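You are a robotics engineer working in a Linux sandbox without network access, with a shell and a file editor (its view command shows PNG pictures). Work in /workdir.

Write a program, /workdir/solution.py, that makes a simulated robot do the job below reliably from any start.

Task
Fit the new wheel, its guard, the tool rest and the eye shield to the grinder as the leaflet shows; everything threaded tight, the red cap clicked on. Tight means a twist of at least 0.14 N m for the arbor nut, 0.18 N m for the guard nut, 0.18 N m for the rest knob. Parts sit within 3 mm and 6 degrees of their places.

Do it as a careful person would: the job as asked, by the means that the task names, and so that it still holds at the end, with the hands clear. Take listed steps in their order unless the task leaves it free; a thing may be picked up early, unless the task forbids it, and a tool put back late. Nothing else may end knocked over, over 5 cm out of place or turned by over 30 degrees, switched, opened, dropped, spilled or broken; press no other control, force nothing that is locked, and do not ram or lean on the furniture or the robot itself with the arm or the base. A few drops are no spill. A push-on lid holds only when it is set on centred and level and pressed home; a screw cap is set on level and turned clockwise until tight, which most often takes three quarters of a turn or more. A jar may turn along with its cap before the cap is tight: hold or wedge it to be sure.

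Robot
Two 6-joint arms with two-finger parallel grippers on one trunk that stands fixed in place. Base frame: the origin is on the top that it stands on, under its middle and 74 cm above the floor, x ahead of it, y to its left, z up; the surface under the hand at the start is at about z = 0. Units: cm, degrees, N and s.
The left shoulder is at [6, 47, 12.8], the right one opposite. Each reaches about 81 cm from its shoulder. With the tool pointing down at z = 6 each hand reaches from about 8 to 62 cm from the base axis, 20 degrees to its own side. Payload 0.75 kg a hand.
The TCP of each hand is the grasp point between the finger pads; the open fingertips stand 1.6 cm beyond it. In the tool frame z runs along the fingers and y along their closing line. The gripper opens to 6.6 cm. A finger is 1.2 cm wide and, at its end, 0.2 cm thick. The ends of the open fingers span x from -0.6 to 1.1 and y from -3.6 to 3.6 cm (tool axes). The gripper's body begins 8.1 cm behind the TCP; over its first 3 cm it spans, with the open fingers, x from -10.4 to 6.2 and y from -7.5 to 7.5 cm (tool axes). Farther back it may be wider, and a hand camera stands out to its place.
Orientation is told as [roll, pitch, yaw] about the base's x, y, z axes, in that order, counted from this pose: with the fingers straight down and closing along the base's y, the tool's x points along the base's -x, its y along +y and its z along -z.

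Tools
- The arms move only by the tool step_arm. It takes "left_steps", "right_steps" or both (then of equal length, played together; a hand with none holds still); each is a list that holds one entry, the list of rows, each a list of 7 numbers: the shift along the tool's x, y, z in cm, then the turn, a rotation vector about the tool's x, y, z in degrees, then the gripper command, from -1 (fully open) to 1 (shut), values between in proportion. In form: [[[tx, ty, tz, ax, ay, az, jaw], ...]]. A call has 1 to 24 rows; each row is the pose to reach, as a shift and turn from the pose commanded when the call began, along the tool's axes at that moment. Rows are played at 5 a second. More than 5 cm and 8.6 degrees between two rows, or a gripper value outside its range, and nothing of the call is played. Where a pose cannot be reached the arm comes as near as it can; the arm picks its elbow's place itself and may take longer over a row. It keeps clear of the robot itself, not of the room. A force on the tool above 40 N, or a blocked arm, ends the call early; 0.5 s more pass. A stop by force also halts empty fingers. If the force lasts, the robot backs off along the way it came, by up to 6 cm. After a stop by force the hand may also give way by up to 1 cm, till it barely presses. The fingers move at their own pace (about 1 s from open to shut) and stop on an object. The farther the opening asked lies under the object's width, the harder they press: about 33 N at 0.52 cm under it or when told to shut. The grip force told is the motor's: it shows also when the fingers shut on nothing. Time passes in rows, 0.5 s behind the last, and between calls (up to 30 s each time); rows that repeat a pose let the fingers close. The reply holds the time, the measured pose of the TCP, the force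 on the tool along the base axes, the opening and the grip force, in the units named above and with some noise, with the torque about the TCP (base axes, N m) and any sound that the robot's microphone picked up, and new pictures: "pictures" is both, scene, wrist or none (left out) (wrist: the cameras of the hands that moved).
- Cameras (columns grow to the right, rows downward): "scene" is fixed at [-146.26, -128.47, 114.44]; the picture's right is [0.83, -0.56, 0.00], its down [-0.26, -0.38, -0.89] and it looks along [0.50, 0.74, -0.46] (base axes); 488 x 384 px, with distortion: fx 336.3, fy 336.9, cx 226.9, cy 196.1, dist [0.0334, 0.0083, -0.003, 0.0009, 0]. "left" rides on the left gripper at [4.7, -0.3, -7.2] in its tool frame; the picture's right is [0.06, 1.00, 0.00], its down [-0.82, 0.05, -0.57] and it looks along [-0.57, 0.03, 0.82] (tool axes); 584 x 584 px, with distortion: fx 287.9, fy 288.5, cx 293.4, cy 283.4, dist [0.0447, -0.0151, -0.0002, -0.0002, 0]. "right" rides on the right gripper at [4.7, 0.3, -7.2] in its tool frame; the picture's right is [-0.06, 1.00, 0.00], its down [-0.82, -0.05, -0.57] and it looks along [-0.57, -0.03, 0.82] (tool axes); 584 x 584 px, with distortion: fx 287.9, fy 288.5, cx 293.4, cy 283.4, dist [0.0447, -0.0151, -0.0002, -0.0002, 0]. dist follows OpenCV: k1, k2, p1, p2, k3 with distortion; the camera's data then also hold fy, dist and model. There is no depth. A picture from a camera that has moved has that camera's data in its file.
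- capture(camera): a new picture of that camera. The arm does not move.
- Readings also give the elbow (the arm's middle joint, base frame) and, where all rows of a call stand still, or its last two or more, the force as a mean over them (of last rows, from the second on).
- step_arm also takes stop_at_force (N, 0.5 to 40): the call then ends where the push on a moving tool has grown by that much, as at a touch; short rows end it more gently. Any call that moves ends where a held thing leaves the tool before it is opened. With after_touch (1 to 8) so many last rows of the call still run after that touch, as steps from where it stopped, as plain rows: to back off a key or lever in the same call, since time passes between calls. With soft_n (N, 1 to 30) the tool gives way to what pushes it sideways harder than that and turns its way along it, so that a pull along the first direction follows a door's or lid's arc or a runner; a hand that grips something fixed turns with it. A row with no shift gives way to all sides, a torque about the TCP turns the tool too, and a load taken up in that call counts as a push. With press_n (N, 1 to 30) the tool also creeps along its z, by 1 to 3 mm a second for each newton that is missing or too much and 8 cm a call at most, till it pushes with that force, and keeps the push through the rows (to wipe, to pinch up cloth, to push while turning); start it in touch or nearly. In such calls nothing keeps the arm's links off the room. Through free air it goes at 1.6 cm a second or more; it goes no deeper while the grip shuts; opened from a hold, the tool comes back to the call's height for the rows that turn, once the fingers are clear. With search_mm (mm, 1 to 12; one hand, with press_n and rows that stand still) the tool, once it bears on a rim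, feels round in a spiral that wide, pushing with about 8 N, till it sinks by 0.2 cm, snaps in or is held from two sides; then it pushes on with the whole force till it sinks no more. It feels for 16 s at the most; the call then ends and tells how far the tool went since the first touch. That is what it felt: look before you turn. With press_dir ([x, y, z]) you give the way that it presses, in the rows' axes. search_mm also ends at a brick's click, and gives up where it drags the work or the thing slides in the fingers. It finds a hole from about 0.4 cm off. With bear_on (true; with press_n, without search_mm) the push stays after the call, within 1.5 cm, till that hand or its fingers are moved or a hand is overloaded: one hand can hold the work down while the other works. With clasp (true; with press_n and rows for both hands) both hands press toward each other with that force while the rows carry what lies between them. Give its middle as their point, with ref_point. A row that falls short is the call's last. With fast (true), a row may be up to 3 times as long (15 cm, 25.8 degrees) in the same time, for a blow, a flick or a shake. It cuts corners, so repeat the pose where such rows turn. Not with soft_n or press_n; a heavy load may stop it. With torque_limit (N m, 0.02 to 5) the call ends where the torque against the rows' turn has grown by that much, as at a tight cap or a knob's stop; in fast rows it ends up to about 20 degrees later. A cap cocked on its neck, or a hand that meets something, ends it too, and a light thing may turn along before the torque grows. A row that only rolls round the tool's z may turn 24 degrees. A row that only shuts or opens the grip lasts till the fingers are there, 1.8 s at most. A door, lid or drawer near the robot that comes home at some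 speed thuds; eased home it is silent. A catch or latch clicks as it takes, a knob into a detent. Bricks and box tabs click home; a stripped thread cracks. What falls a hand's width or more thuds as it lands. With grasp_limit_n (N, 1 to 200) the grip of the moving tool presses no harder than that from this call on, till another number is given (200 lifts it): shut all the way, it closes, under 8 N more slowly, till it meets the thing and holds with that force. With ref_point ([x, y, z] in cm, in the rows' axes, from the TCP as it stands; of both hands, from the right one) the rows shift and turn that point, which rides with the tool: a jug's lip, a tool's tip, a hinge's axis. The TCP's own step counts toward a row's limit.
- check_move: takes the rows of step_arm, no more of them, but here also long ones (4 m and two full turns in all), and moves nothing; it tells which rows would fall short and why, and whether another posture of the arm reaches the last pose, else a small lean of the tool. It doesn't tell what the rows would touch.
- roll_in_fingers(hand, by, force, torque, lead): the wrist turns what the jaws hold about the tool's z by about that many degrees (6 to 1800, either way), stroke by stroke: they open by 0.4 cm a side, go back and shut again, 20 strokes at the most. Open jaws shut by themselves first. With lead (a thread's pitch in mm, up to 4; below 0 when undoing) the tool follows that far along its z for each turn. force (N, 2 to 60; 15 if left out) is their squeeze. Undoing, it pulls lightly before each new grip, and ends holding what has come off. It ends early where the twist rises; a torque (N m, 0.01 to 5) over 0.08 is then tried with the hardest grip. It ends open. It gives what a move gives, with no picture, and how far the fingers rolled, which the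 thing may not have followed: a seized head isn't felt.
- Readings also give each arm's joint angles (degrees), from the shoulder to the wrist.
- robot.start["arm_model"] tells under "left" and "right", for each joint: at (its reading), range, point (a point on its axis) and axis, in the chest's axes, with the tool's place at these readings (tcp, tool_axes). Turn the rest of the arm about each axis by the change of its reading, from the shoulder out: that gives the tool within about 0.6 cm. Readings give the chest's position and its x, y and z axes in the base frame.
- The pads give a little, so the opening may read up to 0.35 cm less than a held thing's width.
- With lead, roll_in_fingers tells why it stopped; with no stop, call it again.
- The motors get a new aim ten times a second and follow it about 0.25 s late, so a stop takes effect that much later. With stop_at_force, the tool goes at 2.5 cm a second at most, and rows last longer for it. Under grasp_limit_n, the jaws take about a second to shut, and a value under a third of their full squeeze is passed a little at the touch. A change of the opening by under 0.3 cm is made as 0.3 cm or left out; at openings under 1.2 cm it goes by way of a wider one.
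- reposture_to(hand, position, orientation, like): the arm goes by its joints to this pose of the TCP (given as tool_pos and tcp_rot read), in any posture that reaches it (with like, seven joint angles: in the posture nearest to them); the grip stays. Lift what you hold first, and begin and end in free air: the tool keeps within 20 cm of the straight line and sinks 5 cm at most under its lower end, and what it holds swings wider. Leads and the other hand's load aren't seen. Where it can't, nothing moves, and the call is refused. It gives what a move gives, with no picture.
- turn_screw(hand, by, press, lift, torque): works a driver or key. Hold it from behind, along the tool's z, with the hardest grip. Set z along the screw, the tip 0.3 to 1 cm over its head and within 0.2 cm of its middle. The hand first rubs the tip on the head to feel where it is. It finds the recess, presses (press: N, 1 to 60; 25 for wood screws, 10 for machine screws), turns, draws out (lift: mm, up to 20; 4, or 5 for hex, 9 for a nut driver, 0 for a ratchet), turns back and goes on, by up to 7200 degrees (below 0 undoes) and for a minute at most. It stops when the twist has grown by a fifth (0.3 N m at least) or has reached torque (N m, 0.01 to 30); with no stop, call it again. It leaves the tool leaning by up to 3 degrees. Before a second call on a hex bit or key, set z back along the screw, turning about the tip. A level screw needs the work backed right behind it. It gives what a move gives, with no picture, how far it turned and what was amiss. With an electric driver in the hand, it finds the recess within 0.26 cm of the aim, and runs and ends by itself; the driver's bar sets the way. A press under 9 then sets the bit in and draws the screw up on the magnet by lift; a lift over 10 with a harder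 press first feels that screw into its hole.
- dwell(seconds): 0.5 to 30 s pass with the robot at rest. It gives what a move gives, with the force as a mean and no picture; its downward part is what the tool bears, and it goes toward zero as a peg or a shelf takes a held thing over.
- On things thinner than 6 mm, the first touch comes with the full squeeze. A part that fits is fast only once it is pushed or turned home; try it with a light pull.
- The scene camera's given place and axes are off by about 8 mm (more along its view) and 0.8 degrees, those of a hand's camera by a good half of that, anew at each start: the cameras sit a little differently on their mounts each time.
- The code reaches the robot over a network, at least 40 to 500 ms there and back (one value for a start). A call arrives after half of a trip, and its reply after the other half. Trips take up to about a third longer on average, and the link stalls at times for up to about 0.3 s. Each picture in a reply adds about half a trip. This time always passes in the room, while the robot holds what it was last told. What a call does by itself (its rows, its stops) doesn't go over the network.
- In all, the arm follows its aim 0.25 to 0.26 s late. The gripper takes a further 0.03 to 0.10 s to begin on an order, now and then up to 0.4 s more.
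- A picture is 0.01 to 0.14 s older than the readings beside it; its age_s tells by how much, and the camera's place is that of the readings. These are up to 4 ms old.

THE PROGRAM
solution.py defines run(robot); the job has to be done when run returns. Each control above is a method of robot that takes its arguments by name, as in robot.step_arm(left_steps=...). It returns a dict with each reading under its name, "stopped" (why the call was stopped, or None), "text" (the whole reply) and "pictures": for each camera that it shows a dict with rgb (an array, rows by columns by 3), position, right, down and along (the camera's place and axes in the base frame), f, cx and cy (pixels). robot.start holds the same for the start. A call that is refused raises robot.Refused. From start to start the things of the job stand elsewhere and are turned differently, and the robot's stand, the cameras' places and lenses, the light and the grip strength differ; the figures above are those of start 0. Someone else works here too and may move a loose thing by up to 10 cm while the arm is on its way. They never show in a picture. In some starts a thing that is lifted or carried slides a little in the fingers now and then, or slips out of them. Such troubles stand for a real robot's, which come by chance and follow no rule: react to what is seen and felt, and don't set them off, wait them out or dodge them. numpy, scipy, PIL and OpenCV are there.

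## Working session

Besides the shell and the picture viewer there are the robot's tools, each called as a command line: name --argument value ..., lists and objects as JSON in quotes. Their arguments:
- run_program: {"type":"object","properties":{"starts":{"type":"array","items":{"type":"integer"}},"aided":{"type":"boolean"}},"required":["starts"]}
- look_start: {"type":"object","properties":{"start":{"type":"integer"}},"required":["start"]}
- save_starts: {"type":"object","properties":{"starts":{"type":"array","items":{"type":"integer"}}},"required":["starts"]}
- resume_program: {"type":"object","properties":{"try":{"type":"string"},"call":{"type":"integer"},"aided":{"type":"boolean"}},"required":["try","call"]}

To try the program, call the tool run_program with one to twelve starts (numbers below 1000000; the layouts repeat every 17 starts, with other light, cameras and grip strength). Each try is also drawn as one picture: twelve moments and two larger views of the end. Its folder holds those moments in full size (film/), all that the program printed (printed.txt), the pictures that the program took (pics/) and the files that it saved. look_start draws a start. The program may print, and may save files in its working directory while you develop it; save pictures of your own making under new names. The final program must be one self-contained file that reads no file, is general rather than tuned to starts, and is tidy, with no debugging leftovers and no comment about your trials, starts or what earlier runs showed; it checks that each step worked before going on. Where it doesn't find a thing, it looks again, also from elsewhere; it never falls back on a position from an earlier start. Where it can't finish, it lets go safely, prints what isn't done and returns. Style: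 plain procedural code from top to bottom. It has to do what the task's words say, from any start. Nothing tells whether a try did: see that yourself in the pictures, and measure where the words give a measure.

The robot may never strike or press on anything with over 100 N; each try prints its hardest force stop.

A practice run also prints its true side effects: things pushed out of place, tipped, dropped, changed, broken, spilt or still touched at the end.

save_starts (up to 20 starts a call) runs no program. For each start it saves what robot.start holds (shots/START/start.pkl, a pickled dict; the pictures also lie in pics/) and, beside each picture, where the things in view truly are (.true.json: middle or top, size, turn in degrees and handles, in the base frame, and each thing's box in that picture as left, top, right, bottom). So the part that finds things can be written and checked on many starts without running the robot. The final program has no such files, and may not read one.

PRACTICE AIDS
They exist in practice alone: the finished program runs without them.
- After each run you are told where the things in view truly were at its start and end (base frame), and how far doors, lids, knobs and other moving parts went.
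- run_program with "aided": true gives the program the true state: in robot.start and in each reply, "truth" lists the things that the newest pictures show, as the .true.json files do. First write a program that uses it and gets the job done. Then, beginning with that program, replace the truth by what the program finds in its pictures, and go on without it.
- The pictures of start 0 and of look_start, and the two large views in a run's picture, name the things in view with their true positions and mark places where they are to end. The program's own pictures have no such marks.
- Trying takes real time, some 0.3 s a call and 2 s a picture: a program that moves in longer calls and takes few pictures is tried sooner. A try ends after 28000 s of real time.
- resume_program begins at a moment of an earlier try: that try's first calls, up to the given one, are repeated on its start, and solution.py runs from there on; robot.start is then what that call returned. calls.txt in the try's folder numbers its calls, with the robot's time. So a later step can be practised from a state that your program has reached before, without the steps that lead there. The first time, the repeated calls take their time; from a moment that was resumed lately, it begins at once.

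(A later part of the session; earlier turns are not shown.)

```bash
cd /workdir; cat src/s9_handle.py
```

```text
# ----------------------------------------------------------------------------- picking up and putting down

def close_up(robot, hand, reply, part, pose, reach):
    """Fits the part in the hand's picture. Returns its pose and how well edges and colour agree."""
    view, others = look(robot, hand, reply), things(part)
    pose, agreement = fit_standing([view], part['kind'], pose, others, reach)
    share = tone_share([view], part['kind'], pose, others)
    say('  close', round(agreement, 2), round(share, 2), pp(pose), truth(part['kind'], pose[0]))  # DBG
    shots('pick', [view], None, (SHAPES[part['kind']], pose))  # DBG
    return pose, agreement * min(1., .5 + share / .3)


def grip(robot, hand, part, grasp, pose):
    """Brings the open fingers the last way round the part and shuts them. Returns whether they hold it."""
    arm, tool = arms[hand], compose(pose, grasp['pose'])
    glide(robot, hand, [backed(tool, .7)], .4)
    for _ in range(3):
        glide(robot, hand, [tool], .2, True)
        miss = tool_pose(hand)[0] - tool[0]
        say('  near', miss, forces(hand))  # DBG
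        if norm(miss[:2]) < .25 and miss[2] < .12:
            break
    play(robot, with_jaws(hand, 0.))
    hold = compose(invert(tool_pose(hand)), pose)
    if abs(arm['opening'] + .15 - grasp['width']) < .55:
        arm.update(part=part, grasp=grasp, hold=shifted(hold, (0., (invert(grasp['pose'])[0] - hold[0])[1], 0.)))
    return arm['part'] is not None


def pick_up(robot, move):
    """Looks at the part twice on the way to it, grips it and lifts it. Returns whether it is held."""
    hand, part, grasp, arm = move['hand'], move['part'], move['grasp'], arms[move['hand']]
    arm.update(asked=OPEN, trim=np.zeros(6), unsure=True)
    reply = travel(robot, hand, backed(compose(move['stand'], grasp['pose']), BACK_OFF), still=2, pictures='wrist')
    if not reply:
        failed_picks.append((hand, compose(move['stand'], grasp['pose'])))
        return False
    start = tool_pose(hand)
    pose, score = close_up(robot, hand, reply, part, move['stand'], 1.2)
    there = score > (.2 if part.get('checked') else .36)
    if there:
        arm['asked'] = move['opening']
        reply = glide(robot, hand, [backed(compose(pose, grasp['pose']), 2.2)], .9, still=1, pictures='wrist')
        pose, second = close_up(robot, hand, reply, part, pose, .4)
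        there = second > (.4 if part.get('checked') else .65) * score
    scene['loose'] = [loose for loose in scene['loose'] if loose is not part]
    if there and grip(robot, hand, part, grasp, pose):
        glide(robot, hand, lift_path(part['kind'], grasp, tool_pose(hand), things()) or [shifted(tool_pose(hand), 3. * UP)], .7)
    else:
        scene['lost'].append((part['kind'], pose[0]))
        failed_picks.extend([(hand, compose(pose, grasp['pose']))] * there)
        play(robot, with_jaws(hand, move['opening'], commands_for(hand, line_of(hand, [start], 1.))))
    return arm['part'] is not None


def tool_for(hand, pose):
    return compose(pose, invert(arms[hand]['hold']))


def at_height(pose, height):
    return np.r_[pose[0][:2], height], pose[1]


def height_of(hand):
    return held_pose(hand)[0][2]


def let_go(robot, hand, gap=EASE, **options):
    """Opens the fingers a little and draws the hand back."""
    arm, lifted = arms[hand], shifted(tool_pose(hand), .7 * UP)
    arm['part'] = None
    away = commands_for(hand, line_of(hand, [lifted, backed(lifted, BACK_OFF - 1.)], .7), True)
    return play(robot, with_jaws(hand, min(OPEN, arm['grasp']['width'] + 2 * gap), away), **options)


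def put_down(robot, hand, pose, grasp_at):
    """Sets the held part down on the table, with the tool at a pose in the part's frame. Returns whether it lies there.

    A part that was not upright, or is not set down so, has to be looked for afterwards.
    """
    arm, part, tool = arms[hand], arms[hand]['part'], compose(pose, grasp_at)
    balls = np.vstack([part_balls(part['kind'], arm['hold']), hand_balls(arm['opening'])])
    tool = shifted(tool, -(tool[0] + balls[:, :3] @ tool[1].T)[:, 2].min() * UP)
    if not travel(robot, hand, shifted(tool, 3. * UP)) or not arm['part']:
        return False
    glide(robot, hand, [shifted(tool, .8 * UP)], .5)
    for _ in range(3):
        if arm['part'] and tool_pose(hand)[0][2] > tool[0][2] + .05 and arm['force'][2] < 9.:
            glide(robot, hand, [shifted(tool, -.15 * UP)], .2, True)
    say('  put', tool_pose(hand)[0] - tool[0], forces(hand))  # DBG
    if not arm['part']:
        return False
    place = np.r_[held_pose(hand)[0][:2], 0.]
    if has_fallen(part) or lean_of(compose(tool, arm['hold'])) > LEVEL:
        scene['lost'].append((part['kind'], place))
    else:
        scene['loose'].append({'kind': part['kind'], 'pose': (place, pose[1])})
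    let_go(robot, hand, .6 if has_fallen(part) else EASE)
    return True


def set_aside(robot, hand):
    """Puts the held part on some free place of the table, level if the hand can do that. Returns whether it stands there."""
    arm, kind = arms[hand], arms[hand]['part']['kind']
    park(robot, other(hand))
    for grasp in (dict(arm['grasp'], pose=invert(arm['hold'])), arm['grasp']):
        for spot in free_spots(kind, things()):
            for yaw in np.arange(0., 360., 30.) if 0 < LOOKS[kind][1] < 4 else (0.,):
                cost, stand, _ = picks(hand, kind, stands_of(kind, upright(*spot, yaw)), [grasp], things())[0]
                if cost < 3. and arm['part'] and put_down(robot, hand, stand, grasp['pose']):
                    return True
    return False


# ----------------------------------------------------------------------------- watching the work

SEEN = .36


def watch_pose(hand, target, worker_poses, part_thing):
    """Where the free hand sees best what the other one does at the target."""
    worker = other(hand)
    bodies = [arm_things(worker, inverse(worker, pose)) for pose in worker_poses]
    shape, (origin, axes) = part_thing
    rim = origin + shape['edges'][::len(shape['edges']) // 40, :3] @ axes.T
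    points = np.vstack([rim[~hidden_by([part_thing], rim + (0, 0, .03), rim.mean(0) + 30 * UP)][:30], np.linspace(target - .6 * UP, target + UP, 12)])
    first_sight = (target - compose(worker_poses[0], camera_mount(worker, calibration[worker]))[0])[:2]
    options = [(cost / 3 + (distance / 18) ** 2 + 1.5 * math.cos(math.radians(azimuth - heading(first_sight))) ** 2 + abs(tilt - 30) / 30, pose, eye)
               for cost, azimuth, tilt, distance, pose, eye in viewpoints(hand, target, (18., 30., 42.), (15., 18., 22., 27., 34.))]
    best = math.inf, None
    for cost, pose, eye in sorted(options, key=lambda option: option[0]):
        if cost < best[0]:
            hidden = behind_fingers({'tool': pose, 'pose': (eye, None), 'opening': OPEN}, points)
            cost += 3 * (hidden | hidden_by(bodies[0][:1] + assembly(), points + .04 * UP, eye)).mean()
            if cost < best[0] and clearance(hand_balls(OPEN, 3), [pose], things() + sum(bodies, []))[0] > 1.7:
                best = cost, pose
    return best[1]


def anchor(view, others):
    """Sets the view's pose right against the grinder and what is fitted to it."""
    top = shifted(scene['grinder'], 15. * UP)
    pose = search(sights_of([view], assembly(), others, 6.), top, step_grid((.3, .1), (.3, .1), (.3, .1)))
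    view['pose'] = compose(compose(top, invert(pose)), view['pose'])
    pose, agreement, _ = refine(sights_of([view], assembly(), others), top, [.15, .15, .15, .25, .25, .25], (2.5, 1.5))
    view['pose'] = compose(compose(top, invert(pose)), view['pose'])
    view['tool'] = compose(view['pose'], invert(camera_mount(view['hand'], calibration[view['hand']])))
    return agreement


def work_views(robot, hand, reply, kind, pose):
    """The working hand's view and, if it watches, the other's; both set right against the grinder."""
    views = [look(robot, hand, reply)] + ([look(robot, other(hand))] if arms[other(hand)]['watching'] else [])
    for view in views:
        anchor(view, [(SHAPES[kind], pose)] + arm_things(other(view['hand']))[:1])
    return views


def fit_at_grinder(views, kind, pose, guesses):
    """Fits a part at the grinder; each guess tells by which steps it may be off, the likeliest first.

    Returns its pose and how well its edges agree.
    """
    shape, bodies, found = SHAPES[kind], [arm_things(other(view['hand']))[:1] for view in views], []

    def sights(at):
        return [(view, *visible_edges(view, [(shape, at)], assembly() + body, 1.5, int(140 + 30 * shape['high'][0]))) for view, body in zip(views, bodies)]

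    for rank, ways in enumerate(guesses):
        for start in starting_turns(kind, pose):
            spread = np.vstack([ways, np.r_[0, 0, 0, 9. * UP]]) if kind == 'knob' else ways
            fit = home_in(sights(start), start, spread)
            for reaches in ((3., 2.), (2., 1.5)):
                fit, agreement, _ = refine(sights(fit), fit, spread, reaches, start)
            if kind == 'knob':
                fit = fit[0], fit[1] @ rot_z(yaw_of(pose) - yaw_of(fit))
            found.append((agreement - .02 * rank, agreement, fit))
    say('   fits', [round(entry[1], 2) for entry in found])  # DBG
    return max(found, key=lambda entry: entry[0])[:0:-1]


def slide_ways(hand, size):
    """The steps by which the held part is likely to be off: a little every way, more where it can slide between the fingers."""
    (origin, _), (position, axes), turns = held_pose(hand), tool_pose(hand), LOOKS[arms[hand]['part']['kind']][1] > 0
    pivot = np.r_[np.radians(np.cross(axes[:, 1], origin - position - axes @ FINGERTIP)), axes[:, 1]]
    slides = [np.r_[.2 * axes[:, 0], 0, 0, 0], np.r_[.15 * axes[:, 2], 0, 0, 0], 3. * pivot, np.r_[0, 0, 0, 2. * turns * UP]]
    return np.vstack([size * np.array(slides), np.diag([.1, .1, .1, .4, .4, 0.])[:5]])


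def trim_arm(hand, view):
    """Takes up the arm's remaining error as a view that was set right against the grinder tells it."""
    arms[hand]['trim'][:3] += np.linalg.solve(jacobian(hand, joints(hand))[:3, :3], view['tool'][0] - tool_pose(hand)[0])


def measure_held(robot, hand, reply=None):
    """Corrects the part's hold by what the hands see. Returns how well its edges agree, and by how much the hold was off."""
    kind = arms[hand]['part']['kind']
    views = work_views(robot, hand, reply, kind, held_pose(hand))
    trim_arm(hand, views[0])
    pose, agreement = fit_at_grinder(views, kind, held_pose(hand), [slide_ways(hand, size) for size in (.15, 1., 2., 4.)])
    change = pose_error(pose, held_pose(hand))
    arms[hand]['hold'] = compose(invert(tool_pose(hand)), pose)
    say('measured', round(agreement, 2), change, pp(pose), truth(kind, pose[0]))  # DBG
    shots('aim', views, hand)  # DBG
    return agreement, norm(change[:3]) + norm(change[3:]) / 12


def inspect(robot, hand, kind, pose, reply=None):
    """Looks for a part near a pose at the grinder. Returns its pose and how well its edges agree."""
    views, turns = work_views(robot, hand, reply, kind, pose), LOOKS[kind][1] > 0
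    guesses = [size * np.diag([.03, .03, .15, .7, .7, 1. * turns]) for size in (1., 3., 7.)]
    pose, agreement = fit_at_grinder(views, kind, pose, [np.diag([.025, .025, .2, .2, .2, 0.])] if kind in THREADS else guesses)
    shots('seen', views, None, (SHAPES[kind], pose))  # DBG
    return pose, agreement


# ----------------------------------------------------------------------------- setting a part on its pin

def bring(robot, hand, step, seat):
    """Carries the held part over its pin and sets the other hand to watch. Returns whether it is there."""
    kind, entry, watcher = step[0], step[3][0], other(hand)
    hover = at_height(seat, max(entry + 2.7, 19.8))
    if not travel(robot, hand, tool_for(hand, hover)) or not arms[hand]['part']:
        return False
    poses = [tool_for(hand, at_height(seat, height)) for height in (entry + .5, hover[0][2], seat[0][2])]
    watch = watch_pose(watcher, at_height(seat, entry)[0], poses + [backed(poses[-1], BACK_OFF)], (SHAPES[kind], at_height(seat, entry + .5)))
    arms[watcher]['watching'] = watch is not None and travel(robot, watcher, watch) is not None
    return arms[hand]['part'] is not None


def badly_held(hand, step, seat):
    """Whether the part has slid so far in the fingers that it had better be gripped anew."""
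    off = compose(arms[hand]['grasp']['pose'], arms[hand]['hold'])
    tools = [tool_for(hand, at_height(seat, height)) for height in (step[3][0] + 1.5, seat[0][2])]
    return lean_of(off) > 16. or norm(off[0]) > 1.3 or max(strain(hand, tool) for tool in tools) == math.inf


def aim(robot, hand, step, seat):
    """Holds the part over its pin till both cameras agree with where it is thought to be. Returns whether they do."""
    for _ in range(4):
        reply = glide(robot, hand, [tool_for(hand, at_height(seat, step[3][0] + 1.4))], .4, still=1, pictures='wrist')
        if not arms[hand]['part']:
            return False
        agreement, change = measure_held(robot, hand, reply)
        say('aim', pp(held_pose(hand), seat), forces(hand))  # DBG
        if badly_held(hand, step, seat):
            return False
        if change < .45 and agreement > SEEN:
            return True
    return False


def sink(robot, hand, seat, height, speed, radius, **options):
    """Lowers the held part to a height while the wrist stirs it a little, so that its holes find their pins."""
    start = height_of(hand)
    count, path = int(np.clip((start - height) / speed + 1, 3, 22)), []
    for row in range(1, count + 1):
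        q = inverse(hand, tool_for(hand, at_height(seat, start + (height - start) * row / count)))
        if q is not None:
            size, weight = radius * min(1., row / 5, count - row), np.array([50., 50., 7., 1.5, 1.5, 5.])
            stir = size * np.array([math.cos(.9 * row), math.sin(.9 * row), 0., 0., 0., 4. * math.sin(1.45 * row)])
            system = np.vstack([jacobian(hand, q) * weight[:, None], np.diag([8., 60., 20., 1., 1., 1.])])
            path.append(q + np.linalg.lstsq(system, np.r_[stir * weight, np.zeros(6)], rcond=None)[0])
    reply = play(robot, {hand: commands_for(hand, path or [joints(hand)], True)}, **options)
    say('  sink', round(height, 2), pp(held_pose(hand), seat), forces(hand))  # DBG
    return reply


def lowest_release(hand, step, seat):
    """How far down the fingers can follow the part and still open."""
    heights = seat[0][2] + np.arange(0., 1.25, .1)
    room = clearance(hand_balls(arms[hand]['grasp']['width'] + 2 * EASE), [tool_for(hand, at_height(seat, height)) for height in heights], things())
    return heights[np.argmax(room > min(-.06, room.max() - .05))]


def highest_hole(kind, pose):
    return max((pose[0] + pose[1] @ (*hole, 0.))[2] for hole in HOLES.get(kind, [(0., 0.)]))


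def pass_gate(robot, hand, step, seat, gate, floor, radius):
    """Stirs the part through a narrow place on its pin; further down, where the pin guides it, also with a harder push."""
    arm, kind, first = arms[hand], step[0], gate == step[3][0]
    if height_of(hand) > gate + .7:
        sink(robot, hand, seat, gate + .45, .3, 0.)
    for depth, through in ((.6, max(gate - .22, min(floor + .15, gate - .1))), (1.15, gate - .1))[:1 if first else 2]:
        reply = arm['part'] and sink(robot, hand, seat, max(gate, floor + .45) - depth, .05, radius, still=1, pictures='wrist')
        if arm['part'] and (first or LOOKS[kind][1] or height_of(hand) > gate - .4):
            measure_held(robot, hand, reply)
        if arm['part'] and highest_hole(kind, held_pose(hand)) < through:
            return True
    return False


def lower(robot, hand, step, seat, radius):
    """Takes the part down its pin, checking at each narrow place that it has passed. Returns whether it has."""
    arm, floor = arms[hand], lowest_release(hand, step, seat)
    say('  floor', floor - seat[0][2])  # DBG
    if not all(pass_gate(robot, hand, step, seat, gate, floor, radius) for gate in step[3]):
        return False
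    for _ in range(5):
        height = height_of(hand)
        if arm['part'] and height > floor + .08 and arm['force'][2] < 11.:
            sink(robot, hand, seat, max(height - 2.2, floor + .3) if height > floor + .7 else floor - .1, .22, .04)
    return arm['part'] is not None


def arc(hand, centre, tool, angle, drop):
    """Joint angles, one a row, that turn the tool about an upright pin and lower it meanwhile."""
    shares = np.linspace(0., 1., math.ceil(abs(angle) / 7.4 + .01) + 1)[1:]
    path = [inverse(hand, about(centre, tool, share * angle, share * drop)) for share in shares]
    return [q for q in path if q is not None] or [joints(hand)]
```

```bash
cd /workdir; cat src/t1_job.py; cat dev/dbg.py
```

```text
def start_thread(robot, hand, step, seat, radius):
    """Sets the held nut on the tip of its thread. Returns whether it bears on it, centred and level."""
    arm, tip = arms[hand], step[3][0]
    sink(robot, hand, seat, tip + .45, .3, 0.)
    reply = arm['part'] and sink(robot, hand, seat, tip - .35, .05, .8 * radius, still=1, pictures='wrist')
    if not arm['part'] or measure_held(robot, hand, reply)[0] < SEEN:
        return False
    highest = tip + (.2 if step[0] == 'arbor nut' else .08)
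    return norm((held_pose(hand)[0] - seat[0])[:2]) < .2 and height_of(hand) < highest and lean_of(held_pose(hand)) < 4.


def nut_tool(hand, seat, level, angle, aside=0.):
    """The tool's pose round a nut that stands at a level on its pin: turned by an angle, and set a little aside."""
    position, axes = about(seat[0], compose(at_height(seat, level), arms[hand]['grasp']['pose']), angle)
    return position + aside * np.cross(axes[:, 1], UP), axes


def screw_down(robot, hand, step, seat):
    """Turns the nut down its thread, stroke by stroke, and lets go. Returns whether it got to its seat.

    The last strokes are short and each takes another grip. The twist that ends a stroke is raised step by
    step, so that the nut is known to bear more than is asked even where the fingers slip on it.
    """
    arm, kind, centre, part = arms[hand], step[0], seat[0], arms[hand]['part']
    (pitch, twist), opening = THREADS[kind], arm['grasp']['width'] + 2 * THREAD_GAP
    park(robot, other(hand))
    first, last = swing(hand, centre, nut_tool(hand, seat, centre[2], 0.), opening, things())
    say('swing', first, last)  # DBG
    level, angle, felt, finishing, proving, unseen = step[3][0] - .15, 0., 0., 0, 0, 0
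    tool = tool_for(hand, at_height(seat, level - .15))
    for stroke in range(90):
        turn, limit = max(last - angle, -40. if felt else -75. if finishing else -360.), max(twist + .01, felt + .06)
        path = arc(hand, centre, tool, turn, min(-pitch * turn / 360, level - centre[2]))
        reply = play(robot, with_jaws(hand, 0., commands_for(hand, path, True)), torque_limit=limit)
        halted, slipped = 'torque' in (reply['stopped'] or ''), not arm['part']
        if slipped:
            scene['lost'].pop()
        middle = (first + last) / 2
        reached = middle + wrap(heading(tool_pose(hand)[1][:, 1]) - heading(nut_tool(hand, seat, level, middle)[1][:, 1]))
        level = max(centre[2], level - pitch * (angle - reached) / 360)
        say(' turned', stroke, round(level - centre[2], 2), round(angle), round(reached), round(limit, 2), 'HALT' * halted, forces(hand), truth(kind, centre))  # DBG
        angle = first - max(0., first - last - 75.) * (.38 * finishing % 1.)
        aside = (0., -.2, .2)[finishing % 3]
        looks = stroke % 4 == 0 or halted and not felt or slipped or unseen
        back = arc(hand, centre, nut_tool(hand, seat, level, reached, aside), angle - reached, 0.)
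        reply = play(robot, with_jaws(hand, opening, commands_for(hand, back)), **({'still': 1, 'pictures': 'wrist'} if looks else {}))
        arm['part'] = part
        if looks:
            pose, agreement = inspect(robot, hand, kind, at_height(seat, level), reply)
            say(' nut', round(agreement, 2), pp(pose, seat))  # DBG
            level = np.clip(pose[0][2], centre[2], step[3][0]) if agreement > SEEN else level
            unseen = unseen + 1 if slipped and agreement < SEEN else 0
        tool = nut_tool(hand, seat, level, angle, aside)
        felt = limit if halted and level < centre[2] + .28 else felt
        finishing += felt > 0 or level < centre[2] + .05
        proving += felt > twist
        if felt > twist + .12 or proving > 7 or finishing >= 36 or unseen > 1:
            break
        if norm(tool_pose(hand)[0] - tool[0]) > .2:
            say('  mend', tool_pose(hand)[0] - tool[0])  # DBG
            glide(robot, hand, [tool], .2)
    let_go(robot, hand, THREAD_GAP)
    if unseen > 1 and not felt:
        scene['lost'].append((kind, centre))
        return False
    scene['fitted'].append({'kind': kind, 'pose': seat, 'fast': felt > twist})
    return True


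def press_home(robot, hand, step, seat, radius):
    """Pushes the held cap onto the post till it clicks. Returns whether it has."""
    scene['heard'].clear()
    sink(robot, hand, seat, step[3][0] + .45, .3, 0.)
    for depth, share in ((.45, 1.), (.9, .5), (1.3, 0.), (1.7, 0.), (2., 0.)):
        if arms[hand]['part'] and not scene['heard']:
            sink(robot, hand, seat, step[3][0] - depth, .06, share * radius)
            say('  cap', truth('cap'))  # DBG
    return bool(scene['heard'])


# ----------------------------------------------------------------------------- the job

def is_seated(kind, pose, seat):
    off = pose_error(pose, seat)
    return norm(off[:2]) < .3 and off[2] > -.3 and highest_hole(kind, pose) < seat[0][2] + .25 and norm(off[3:5]) < 4.5


def fit_held(robot, hand, step, seat):
    """Sets the held part on its pin, lets go and looks at it. Returns whether it sits in its place.

    A part that sticks halfway down is let go now and then, as its own weight may seat it.
    """
    arm, kind, part = arms[hand], step[0], arms[hand]['part']
    set_on = start_thread if kind in THREADS else press_home if kind == 'cap' else lower
    for attempt in range(6):
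        aimed = aim(robot, hand, step, seat)
        if arm['part'] and not aimed:
            break
        down = aimed and set_on(robot, hand, step, seat, .11 + .025 * attempt)
        say('down', down)  # DBG
        if arm['part'] and not down and (attempt % 3 < 2 or highest_hole(kind, held_pose(hand)) > step[3][0] - 1.):
            continue
        if down and kind in THREADS:
            return screw_down(robot, hand, step, seat)
        if not arm['part']:
            scene['lost'].pop()
        reply = let_go(robot, hand, still=2, pictures='wrist')
        pose, agreement = inspect(robot, hand, kind, at_height(seat, step[3][0]) if kind in THREADS else seat, reply)
        say('seen', round(agreement, 2), pp(pose, seat), truth(kind, seat[0]))  # DBG
        if kind not in THREADS and (is_seated(kind, pose, seat) if agreement > SEEN and not (down and kind == 'cap') else down):
            scene['fitted'].append({'kind': kind, 'pose': seat, 'fast': down or kind != 'cap'})
            return True
        if agreement > SEEN and norm((pose[0] - seat[0])[:2]) < .6:
            glide(robot, hand, [backed(compose(pose, arm['grasp']['pose']), 2.2)], .7)
            if grip(robot, hand, part, arm['grasp'], pose) and kind in THREADS:
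                return screw_down(robot, hand, step, seat)
            if arm['part']:
                continue
            let_go(robot, hand)
        scene['lost'].append((kind, seat[0]))
        return False
    if arm['part']:
        glide(robot, hand, [shifted(tool_pose(hand), max(step[3][0] + 2.5 - height_of(hand), .5) * UP)], .4)
    return False


def do_step(robot, step):
    """Fetches a part and fits it, finding it again if it has moved or slipped. Returns whether it is fitted."""
    kind = step[0]
    failed_picks.clear()
    for _ in range(12):
        while scene['lost']:
            search_near(robot, *scene['lost'].pop())
        if all(part['kind'] != kind for part in scene['loose']) and not search_bench(robot, kind):
            return False
        parts = [part for part in scene['loose'] if part['kind'] == kind]
        move = plan_move(step, [part for part in parts if not has_fallen(part)])
        if move['cost'] == math.inf:
            move = cheapest(plan_righting(part) for part in parts if has_fallen(part))
        if move['cost'] == math.inf:
            say('no plan')  # DBG
            return False
        hand = move['hand']
        say('=====', kind, round(move['cost'], 2), hand, move['grasp']['tilt'], pp(move['stand']), move.get('staged', ''), round(time.time() - T0), round(time.process_time()))  # DBG
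        park(robot, other(hand))
        if not pick_up(robot, move):
            continue
        say('picked', forces(hand), pp(arms[hand]['hold'], invert(move['grasp']['pose'])))  # DBG
        seat = seat_of(step)[0], move['to'][1]
        if move.get('staged'):
            put_down(robot, hand, move['to'], invert(arms[hand]['hold']))
        elif bring(robot, hand, step, seat) and fit_held(robot, hand, step, seat):
            return True
        elif not arms[hand]['part'] and not scene['lost']:
            return False
        if arms[hand]['part'] and not set_aside(robot, hand) and arms[hand]['part']:
            return False
    return False


def look_over(robot):
    """Calibrates the arms and finds the grinder and its parts, in up to three rounds. Returns whether that worked."""
    for _ in range(3):
        views = survey(robot)
        if calibrate(views) and learn_scene(views):
            return True
    return False


def clear_hands(robot):
    for hand in HANDS:
        if arms[hand]['part']:
            set_aside(robot, hand)
    for hand in HANDS:
        park(robot, hand)


def run(robot):
    robot = Spy(robot)  # DBG
    note(robot.start)
    for hand in HANDS:
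        settle_command(robot, hand)
    done = 0
    if look_over(robot):
        clear_hands(robot)
        started(robot)  # DBG
        while done < len(STEPS) and do_step(robot, STEPS[done]):
            finished(done)  # DBG
            done += 1
        clear_hands(robot)
    undone = [part['kind'] + ' may be loose' for part in scene['fitted'] if not part['fast']] + [step[0] for step in STEPS[done:]]
    savecalls(); dump('end'); say('END', done, undone, round(time.time() - T0))  # DBG
    print('Not done: ' + ', '.join(undone) + '.' if undone else 'All parts are fitted.')


import pickle,time,os
np.set_printoptions(precision=2,suppress=True,linewidth=200)
OUT=open('out.txt','w'); CALLS=[]; T0=time.time()
def say(*a): print(len(CALLS),*a,file=OUT,flush=True)
class Spy:
    def __init__(s,r): s.r=r; s.start=r.start; s.Refused=r.Refused; s.last=r.start
    def __getattr__(s,n):
        f=getattr(s.r,n)
        def g(**k):
            r=f(**k); CALLS.append((n,{a:b for a,b in k.items() if not a.endswith('_steps')},[h for h in HANDS if h+'_steps' in k],{h:arms[h]['command'] for h in HANDS},{a:b for a,b in r.items() if a not in('pictures','text')}))
            if 'time' in r and n!='capture': s.last=r
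            odd={a:r[a] for a in r if not a.startswith(('left_','right_','chest')) and 'joints allow' not in a and a not in('text','truth','pictures','time','stops so far') and r[a] is not None}
            if odd and n!='capture': say('  !',n,odd.get('stopped') or odd)
            return r
        return g
def dump(name='state'):
    strip=lambda T:[(('GRINDER' if m is GRINDER else 'LEAFLET' if m is LEAFLET else 'LEAFLET_FOOT'),p) for m,p in T[3:]]
    pickle.dump(dict(cal=calibration,scene={**scene,'fixed':strip(scene['fixed'])},arms=arms,tone=table_tone,n=len(CALLS)),open(name+'.pkl','wb'))
def restore(f):
    d=pickle.load(open(f,'rb')); calibration.update(d['cal']); table_tone.update(d['tone']); [arms[h].update(d['arms'][h]) for h in HANDS]; scene.update(d['scene']); scene['fixed']=ROBOT+[(globals()[n],p) for n,p in d['scene']['fixed']]
def savecalls(): pickle.dump(CALLS,open('calls.pkl','wb'))
def shot(name,view,T,others=(),k=1.5):
    im=cv2.resize(view['rgb'][...,::-1],None,fx=k,fy=k,interpolation=cv2.INTER_CUBIC); im=(255*(im/255.)**.75).astype(np.uint8)
    for t,col in T:
        for p in (project(view,visible_edges(view,t,[x for u,_ in T if u is not t for x in u]+list(others))[0])+.5)*k-.5: cv2.circle(im,(int(p[0]*16),int(p[1]*16)),8,col,-1,cv2.LINE_AA,4)
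    cv2.imwrite(name+'.jpg',im[::-1,::-1],[1,88])
def keepviews(name,views,**k): pickle.dump(dict(views=views,**k),open(name+'.pkl','wb'))
NAME={'guard back':'guard back','shaft collar':'collar','wheel flange':'flange','wheel bush':'bush','new grinding wheel':'wheel','guard sleeve':'sleeve','guard hood':'hood','tool rest':'tool rest','spark guard':'spark guard','eye shield':'eye shield','arbor nut':'arbor nut','guard nut':'guard nut','peg board':'peg board','post cap':'cap','rest knob':'knob','motor bearing':'bearing','wheel block':'block'}
def pp(pose,rel=None):
    if rel is not None: return f"{pose[0]-rel[0]} rot {vec_of(pose[1]@rel[1].T).round(1)}"
    return f"{pose[0]} l{lean_of(pose):.1f} y{yaw_of(pose):.0f}"
def truth(kind,near=None):
    T=[t for t in (CALLS[-1][4].get('truth') or []) if NAME.get(t['name'])==kind]
    if near is not None: T=sorted(T,key=lambda t:norm(np.array(t['centre'])-near))[:1]
    return 'true '+' '.join(f"{t['centre'][:2]} z{t['foot_top_z'][0]} y{t['yaw']:.0f} t{t['tilt']}" for t in T)
def forces(h):
    r=[c[4] for c in CALLS if 'time' in c[4] and h+'_wrist_force' in c[4]][-1]; return f"F {np.array(r[h+'_wrist_force'])} T {np.array(r[h+'_ft_torque'])} w {r[h+'_gripper_width']} g {r[h+'_finger_force']}"
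def shots(name,views,hand,thing=None):
    thing=thing or (SHAPES[arms[hand]['part']['kind']],held_pose(hand))
    keepviews(f'{name}{len(CALLS):03d}',views,pose=thing[1],arms=arms,cal=calibration,fitted=scene['fitted'],grinder=scene['grinder'],kind=[k for k in SHAPES if SHAPES[k] is thing[0]][0])

def started(robot):
    W=list(WANTED); [W.remove(p['kind']) for p in scene['loose'] if p['kind'] in W]; say('missing',W,round(time.time()-T0))
    dump()
def finished(i): say('STEP',i,STEPS[i][0],round(time.time()-T0)); dump(f'after{i}'); savecalls()
def searched(kind,spot,views,found):
    say('search',kind,spot,len(views),[(round(float(s),2),pp(p)) for s,p in found[:3]],truth(kind,found[0][1][0] if found else spot))
    keepviews(f'search{len(CALLS):03d}',views,kind=kind,spot=spot,found=found[:3],truth=[t for c in CALLS[-6:] for t in c[4].get('truth') or [] if NAME.get(t['name'])==kind]); dump(f'scene{len(CALLS):03d}')
```

```bash
cd /workdir; cat src/s8_survey.py src/s5_find.py
```

```text
# ----------------------------------------------------------------------------- looking the bench over

# Poses of the left hand (place, azimuth, tilt) and its opening; the right hand mirrors them half a round later.
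SURVEY = [((44., 22., 27.), -80., 20., OPEN), ((35., 14., 27.), -45., 15., OPEN), ((30., 18., 28.), 10., 10., 0.), ((18., 14., 28.), -70., 5., OPEN),
          ((14., 22., 28.), 0., 0., OPEN), ((18., 26., 28.), -130., 5., OPEN), ((30., 34., 29.), -75., 10., 0.), ((30., 36., 29.), 55., 10., 3.3),
          ((30., 47., 31.), 0., 0., OPEN), ((20., 66., 28.), 35., -5., OPEN), ((42., 58., 29.), 20., 5., OPEN), ((42., 36., 29.), -10., 0., OPEN)]
PARKED = (24., 44., 31.), -10., 0.
WANTED = [step[0] for step in STEPS] + ['peg board']
# Places that the grinder, the arms' feet or distance may keep from the survey.
CORNERS = [(55., 0.), (6., 22.), (6., -22.), (54., -30.), (54., 30.), (20., -64.), (42., -62.), (26., 48.)]


def sided(hand, place, azimuth, tilt):
    side = 1. if hand == 'left' else -1.
    return np.array(place) * (1., side, 1.), tool_axes(side * azimuth, tilt)


def survey(robot):
    views = []
    for index in range(len(SURVEY)):
        commands = {}
        for hand, stop in (('left', SURVEY[index]), ('right', SURVEY[index - 6])):
            arms[hand]['asked'] = stop[3]
            commands[hand] = commands_for(hand, paced(hand, [joints(hand), inverse(hand, sided(hand, *stop[:3]))]))
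            commands[hand] += commands[hand][-1:]
        reply = play(robot, commands, pictures='wrist')
        views += [look(robot, hand, reply) for hand in HANDS]
    return views


def find_grinder(views):
    masks, found = [clear_pixels(view, ROBOT) for view in views], [(.38, None)]
    for pose in proposals(views, masks, 'grinder', upright(0., 0.), BENCH_LOW + (20., 0.), BENCH_HIGH, 8):
        near = best_views(views, (GRINDER, pose), [], 6)
        found.append(fit_standing(near, 'grinder', pose, [])[::-1])
    return max(found, key=lambda entry: entry[0])[1]


def learn_scene(views):
    """Finds what stands on the bench. Returns whether the grinder is among it."""
    keepviews('survey', views)  # DBG
    learn_table_tone(views)
    scene['grinder'] = find_grinder(views)
    if scene['grinder'] is None:
        return False
    scene['fixed'] = ROBOT + [(GRINDER, scene['grinder'])]
    board = find_leaflet(views, [clear_pixels(view, things()) for view in views], things())
    if board is not None:
        scene['fixed'] += [(LEAFLET, board), (LEAFLET_FOOT, upright(*board[0][:2], 0., yaw_of(board)))]
    scene['loose'] = find_parts(views, WANTED, things())
    return True


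def park(robot, hand):
    pose = sided(hand, *PARKED)
    if not arms[hand]['part']:
        arms[hand]['asked'] = OPEN
    return norm(tool_pose(hand)[0] - pose[0]) < 4 or travel(robot, hand, pose) is not None


def viewpoints(hand, target, tilts, distances):
    """Tool poses within reach from which the hand's camera looks at the target: (strain, azimuth, tilt, distance, pose, the camera's place)."""
    mount = camera_mount(hand, calibration[hand])
    for azimuth, tilt, distance in ((a, t, d) for a in np.arange(-180., 180., 15.) for t in tilts for d in distances):
        axes = tool_axes(azimuth, tilt)
        eye = target - distance * axes @ mount[1][:, 2]
        pose = eye - axes @ mount[0], axes
        if strain(hand, pose) < math.inf:
            yield strain(hand, pose), azimuth, tilt, distance, pose, eye


def look_around(robot, spot, close=False):
    """Views from up to three sides: of the table round a spot, or close ones of what lies there."""
    target, views, taken = np.r_[spot[:2], 1.], [], []
    patch = target + level_grid((-8., -8.), (8.1, 8.1), 4., 0.).reshape(-1, 3) * (.15 if close else 1.)
    options = [(cost / 4 + distance / (12 if close else 30) + abs(tilt - (5. if close else -10.)) / 40 + 3 * hidden_by(things(), patch, eye).mean(), azimuth, hand, pose)
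               for hand in HANDS for cost, azimuth, tilt, distance, pose, eye in viewpoints(hand, target, (-10., 5., 20.), (17., 22., 30.) if close else (30., 38.))]
    for _, azimuth, hand, pose in sorted(options, key=lambda option: option[0]):
        if len(views) < 3 and all(abs(wrap(azimuth - before)) > 50 for before in taken) and clearance(hand_balls(OPEN, 3), [pose], things())[0] > 1.7:
            taken.append(azimuth)
            park(robot, other(hand))
            arms[hand]['asked'] = OPEN
            reply = travel(robot, hand, pose, still=2, pictures='wrist')
            views += [look(robot, hand, reply)] if reply else []
    return views


def middle_of(kind, pose):
    return pose[0] + pose[1] @ weight_centre(SHAPES[kind])


def search_near(robot, kind, spot):
    """Looks for a part round a spot; a small one then from close by, to tell how it lies. Returns whether it is found."""
    views = look_around(robot, spot)
    found = find_fallen(views, kind, things(), spot[:2] - 18., spot[:2] + 18.)
    searched(kind, spot, views, found)  # DBG
    if found and found[0][0] > .3 and kind not in WIDE:
        spot = middle_of(kind, found[0][1])
        scene['loose'].append({'kind': kind, 'pose': found[0][1]})
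        views = look_around(robot, spot, True)
        scene['loose'].pop()
        found = find_fallen(views, kind, things(), spot[:2] - 6., spot[:2] + 6.) or found
        searched(kind, spot, views, found)  # DBG
    if found and found[0][0] > FOUND - .05:
        scene['loose'].append({'kind': kind, 'pose': found[0][1], 'checked': True})
        return True
    return False


def search_bench(robot, kind):
    """Looks the whole bench over again for a part, then closely at what resembles it and into the corners. Returns whether it is found."""
    if not all([park(robot, hand) for hand in HANDS]):
        return False
    views = survey(robot)
    likely = candidates(views, [clear_pixels(view, things()) for view in views], kind, things(), BENCH_LOW, BENCH_HIGH, 12)
    likely = [pose[0] for score, _, pose in sorted(likely, key=lambda entry: -entry[0]) if score > .25 and not overlap(kind, pose, things())]
    keepviews(f'bench{len(CALLS)}', views)  # DBG
    return any(search_near(robot, kind, np.array(spot)) for spot in likely[:3] + CORNERS)


# ----------------------------------------------------------------------------- finding things

# Tones are red-blue and green-purple balances, counted from the table's: the two middles, then their spreads.
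TONES = {'grey': (-.3, -.035, .14, .05), 'pale blue': (-.6, 0., .1, .045), 'blue': (-1., -.1, .3, .09), 'yellow': (.65, .27, .35, .11),
         'orange': (.75, -.22, .3, .07), 'red': (.5, -.38, .25, .09), 'pink': (.15, -.22, .3, .1), 'wood': (.28, .03, .09, .04),
         'paper': (-.15, -.02, .12, .05)}
# For each kind: its tones, how often its outline repeats in a turn (0: round), and the height at which it shows best.
LOOKS = {'grinder': (('grey',), 1, 12.5), 'leaflet': (('paper',), 1, .5), 'wheel': (('grey', 'red'), 0, 1.5),
         'hood': (('pale blue',), 1, 4.7), 'guard back': (('pale blue',), 1, .25), 'peg board': (('wood',), 2, 1.),
         'tool rest': (('orange',), 1, .5), 'eye shield': (('blue',), 1, 4.), 'cap': (('red',), 0, 1.),
         'bush': (('yellow',), 0, 1.35), 'guard nut': (('yellow',), 0, 1.4), 'bearing': (('grey', 'pink'), 0, 1.),
         'flange': (('grey',), 0, .6), 'spark guard': (('grey',), 1, .7), 'knob': (('grey',), 4, 2.2),
         'arbor nut': (('grey',), 0, 1.), 'collar': (('grey',), 0, .9), 'sleeve': (('grey',), 0, 4.45), 'block': (('wood',), 0, 2.9)}
STANDS = {'wheel': (3., 0.), 'sleeve': (0., 1.2)}
WIDE = ('wheel', 'hood', 'guard back')
FOUND, LEVEL = .5, 8.
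BENCH_LOW, BENCH_HIGH, MAP_STEP = np.array([-6., -84.]), np.array([76., 62.]), .2
table_tone, finger_masks = {}, {}


def balance(colours):
    level = np.log(colours.astype(np.float32) + 6)
    return np.stack([level[..., 0] - level[..., 2], level[..., 1] - (level[..., 0] + level[..., 2]) / 2], -1)


def likeness(view, colours, tones):
    """How much colours have one of the tones, and not the table's, from 0 to 1."""
    off = balance(colours) - table_tone[view['hand']]
    apart = np.min([(((off - np.float32(TONES[tone][:2])) / np.float32(TONES[tone][2:])) ** 2).sum(-1) for tone in tones], 0)
    return np.exp(-.25 * apart ** 2) * (1 - np.exp(-.25 * ((off / np.float32([.1, .05])) ** 2).sum(-1) ** 2))


def clear_pixels(view, things=()):
    """Mask of the pixels that show neither the hand's fingers nor any of the things."""
    rows, columns = view['rgb'].shape[:2]
    key = view['hand'], round(view['opening'], 1)
    if key not in finger_masks:
        rays = local_rays(view, level_grid((1.5, 1.5), (columns, rows), 4, 0.)[..., :2])
        free = ~behind_fingers(view, view['pose'][0] + 30 * rays @ view['pose'][1].T, .2)
        finger_masks[key] = free.reshape(-1, len(np.arange(1.5, columns, 4))).astype(np.uint8)
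    mask = cv2.resize(finger_masks[key], (columns, rows), interpolation=cv2.INTER_NEAREST)
    for shape, (origin, axes) in things:
        for solid in shape['solids']:
            bottom, top = np.split(project(view, origin + corners_of(solid) @ axes.T), 2)
            if min(bottom.min(), top.min()) > -900:
                for polygon in [bottom, top, *np.stack([bottom, top, np.roll(top, 1, 0), np.roll(bottom, 1, 0)], 1)]:
                    cv2.fillPoly(mask, [np.round(polygon).astype(np.int32)], 0)
    return cv2.erode(mask, np.ones((3, 3), np.uint8))


def learn_table_tone(views):
    for hand in HANDS:
        colours = []
        for view in (view for view in views if view['hand'] == hand):
            pixels = project(view, level_grid((8., -55.), (52., 60.), 1., 0.))
            colours.append(sample(view['rgb'], pixels)[sample(clear_pixels(view), pixels, cv2.INTER_NEAREST) > 0])
        tones = balance(np.vstack(colours))
        counts, edges = np.histogram(tones[:, 0], np.arange(-.5, 1.5, .02))
        commonest = edges[np.convolve(counts, np.ones(5), 'same').argmax()]
        table_tone[hand] = np.median(tones[np.abs(tones[:, 0] - commonest) < .08], 0)


def tone_map(views, masks, tones, height, low, high):
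    """For each cell of a level plane, how much it has the tones in the views that see it, and the weight of those views."""
    grid = level_grid(low, high, MAP_STEP, height)
    total, weight = np.zeros(grid.shape[:2], np.float32), np.zeros(grid.shape[:2], np.float32)
    for view, mask in zip(views, masks):
        eye = view['pose'][0]
        first, last = [np.clip((eye[:2] + reach - low) / MAP_STEP, 0, grid.shape[1::-1]).astype(int) for reach in (-46, 46)]
        window = slice(first[1], last[1]), slice(first[0], last[0])
        if grid[window].size and eye[2] > height + 3:
            coarse = level_grid(*(low + MAP_STEP * (np.array([first, last + 3]) + 1.5)), 4 * MAP_STEP, height)
            pixels = cv2.resize(project(view, coarse).astype(np.float32), None, fx=4, fy=4)[:last[1] - first[1], :last[0] - first[0]]
            seen = sample(mask, pixels, cv2.INTER_NEAREST) > 0
            near = (900 / ((grid[window][seen] - np.float32(eye)) ** 2).sum(-1)) ** 1.5
            total[window][seen] += near * likeness(view, sample(view['rgb'], pixels)[seen], tones)
            weight[window][seen] += near
    return total, weight


def footprint(kind, rest):
    """A height at which a part shows well when it rests in a pose, and the outlines (each with its holes) that it has there."""
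    solids, height = SHAPES[kind]['solids'], LOOKS[kind][2]
    if lean_of(rest) < LEVEL:
        return rest[0][2] + height, [solid['loops'] for solid in solids if solid['low'][2] <= height <= solid['high'][2]]
    corners = [rest[0] + corners_of(solid) @ rest[1].T for solid in solids[:1 if kind == 'eye shield' else None]]
    return np.vstack(corners)[:, 2].mean() + .3, [[points[ConvexHull(points[:, :2]).vertices, :2]] for points in corners]


def stencils_of(outlines, yaw, size):
    """What the outlines fill, and a band around them, as square stencils for the maps."""
    stencils = np.zeros((2, 8 * size + 4, 8 * size + 4), np.uint8)
    for loops in outlines:
        loops = [np.round(turned(loop, yaw) / MAP_STEP * 4 + 4 * size + 1.5).astype(np.int32) for loop in loops]
        cv2.fillPoly(stencils[0], loops, 255)
        cv2.fillPoly(stencils[1], loops[:1], 255)
    inside, whole = [cv2.resize(stencil, (2 * size + 1, 2 * size + 1), interpolation=cv2.INTER_AREA).astype(np.float32) for stencil in stencils]
    around = cv2.dilate(whole, cv2.getStructuringElement(cv2.MORPH_ELLIPSE, (9, 9))) - whole
    return inside / inside.sum(), around / around.sum()


def is_aslant(pose):
    return LEVEL < lean_of(pose) < 180. - LEVEL


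def proposals(views, masks, kind, rest, low, high, count):
    """Poses in which the tone map looks like the kind, resting in some way; the likeliest first."""
    (tones, repeats, _), (height, outlines) = LOOKS[kind], footprint(kind, rest)
    size = math.ceil(max(np.linalg.norm(loops[0], axis=1).max() for loops in outlines) / MAP_STEP) + 5
    total, weight = tone_map(views, masks, tones, height, low, high)
    found, chosen = [], []
    for yaw in np.arange(0., 360., 20.) if is_aslant(rest) else np.arange(0., 360. / repeats, 10.) if 0 < repeats < 3 else (0.,):
        within, without = [cv2.filter2D(total, -1, stencil, borderType=cv2.BORDER_CONSTANT)
                           / (cv2.filter2D(weight, -1, stencil, borderType=cv2.BORDER_CONSTANT) + .1) for stencil in stencils_of(outlines, yaw, size)]
        score = within - .8 * without
        rows, columns = np.nonzero((score >= cv2.dilate(score, np.ones((7, 7), np.uint8))) & (score > .12))
        found += [(score[row, column], *(low + MAP_STEP * np.array([column, row])), yaw) for row, column in zip(rows, columns)]
    for _, x, y, yaw in sorted(found, reverse=True):
        if len(chosen) < count and all(math.hypot(x - other[0], y - other[1]) > 1. or abs(wrap(yaw - other[2])) > 15 for other in chosen):
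            chosen.append((x, y, yaw))
    return [compose(upright(x, y, 0., yaw), rest) for x, y, yaw in chosen]


def best_views(views, thing, others, count):
    """The views that show most of the thing, and largest."""
    shape, (origin, axes) = thing
    points = origin + shape['edges'][::len(shape['edges']) // 24, :3] @ axes.T
    worth = []
    for view in views:
        shown = in_picture(view, project(view, points))
        if shown.any():
            shown[shown] = ~behind_fingers(view, points[shown]) & ~hidden_by(others, points[shown], view['pose'][0])
        worth.append(shown.mean() ** 2 / norm(origin - view['pose'][0]) if shown.mean() > .25 else 0.)
    return [views[i] for i in np.argsort(worth)[::-1][:count] if worth[i] > 0]


def starting_turns(kind, pose):
    """The pose; for the knob, whose turn a rough look doesn't tell, three turns of it."""
    return [(pose[0], pose[1] @ rot_z(angle)) for angle in ((0., -30., 30.) if kind == 'knob' else (0.,))]


def fit_standing(views, kind, pose, others, reach=.5):
    """Fits a thing that has only shifted and turned on the table since it was at pose. Returns its pose and how well its edges agree."""
    shape, turns, fits = SHAPES[kind], LOOKS[kind][1] > 0 or is_aslant(pose), []
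    radius = np.abs(shape['edges'][:, :3 if is_aslant(pose) else 2]).max()
    steps = step_grid((reach, .1), (reach, .1), None, None, None, (6. + 20. / radius, 6. / radius) if turns else None)
    for start in starting_turns(kind, pose):
        fit = search(sights_of(views, [(shape, start)], others, 4.), start, steps)
        fits.append(refine(sights_of(views, [(shape, fit)], others), fit, [.3, .3, 0, 0, 0, 5. * turns], (2.5, 1.5))[:2])
    fit, agreement = max(fits, key=lambda entry: entry[1])
    if kind == 'knob':
        fit = fit[0], fit[1] @ rot_z(-90. * round(yaw_of(compose(invert(pose), fit)) / 90))
    return fit, agreement


def find_leaflet(views, masks, others):
    """The pose of the leaflet's leaning board, or None."""
    found = [(.3, None)]
    for foot in proposals(views, masks, 'leaflet', upright(0., 0.), BENCH_LOW, BENCH_HIGH, 40):
        if foot[0][0] > 25 and abs(yaw_of(foot)) < 50 and len(found) < 8:
            pose = compose(foot, LEAFLET_LEAN)
            near = best_views(views, (LEAFLET, pose), others, 6)
            for steps, blur in ((step_grid((2.5, .5), (4., .5), None, None, None, (7., 1.4)), 3.), (step_grid((.6, .15), (.6, .15), None, None, None, (1.6, .4)), 1.)):
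                pose = search(sights_of(near, [(LEAFLET, pose)], others, 12.), pose, steps, blur)
            found.append(refine(sights_of(near, [(LEAFLET, pose)], others, 8.), pose, [.5, .5, .2, 0, .3, 2.])[1::-1])
    return max(found, key=lambda entry: entry[0])[1]


def tone_share(views, kind, pose, others):
    """How much of what lies just within the thing's outline has its tone."""
    shape, shares = SHAPES[kind], []
    for view in views:
        points, _ = visible_edges(view, [(shape, pose)], others, 5.)
        if len(points) > 3:
            middle = pose[0] + pose[1] @ np.r_[0., 0., (shape['low'][2] + shape['high'][2]) / 2]
            inward = middle - points
            pixels = project(view, points + inward * np.minimum(.25 / np.linalg.norm(inward, axis=1), .5)[:, None])
            shares.append(likeness(view, sample(view['rgb'], pixels[None])[0], LOOKS[kind][0]))
    return float(np.concatenate(shares).mean()) if shares else 0.


def overlap(kind, pose, others):
    shape = SHAPES[kind]
    return distance_to(others, pose[0] + shape['edges'][::7, :3] @ pose[1].T).min() < -.5 or any(
        norm((pose[0] - origin)[:2]) < 1. and abs(pose[0][2] - origin[2]) < 2. for _, (origin, _) in others)


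def doubt(views, kind, pose, others):
    return min(1., tone_share(views, kind, pose, others) / .3)


def candidates(views, masks, kind, others, low, high, count):
    """Fits of the kind, standing upright, at its likeliest places: (score, kind, pose)."""
    found = []
    for stand in STANDS.get(kind, (0.,)):
        for pose in proposals(views, masks, kind, upright(0., 0., stand), low, high, 22 if kind == 'eye shield' else count):
            near = best_views(views, (SHAPES[kind], pose), others, 4)
            if near:
                pose, agreement = fit_standing(near, kind, pose, others)
                found.append((agreement * doubt(near, kind, pose, others) * (1 - .15 * (len(near) < min(2, len(views)))), kind, pose))
    return found


def find_parts(views, wanted, others):
    """Looks for the wanted kinds (one entry a piece) among the other things. Returns the parts that it found."""
    parts, others = [], list(others)
    for group in (WIDE, tuple(LOOKS)[5:]):
        masks = [clear_pixels(view, others) for view in views]
        found = [entry for kind in group if kind in wanted for entry in candidates(views, masks, kind, others, BENCH_LOW, BENCH_HIGH, wanted.count(kind) + 7)]
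        for score, kind, pose in sorted(found, key=lambda entry: -entry[0]):
            if score > FOUND and sum(part['kind'] == kind for part in parts) < wanted.count(kind) and not overlap(kind, pose, others):
                parts.append({'kind': kind, 'pose': pose})
                others.append((SHAPES[kind], pose))
                if kind == 'wheel' and pose[0][2] > 1:
                    parts.append({'kind': 'block', 'pose': upright(*pose[0][:2])})
                    others.append((SHAPES['block'], parts[-1]['pose']))
    return parts
```

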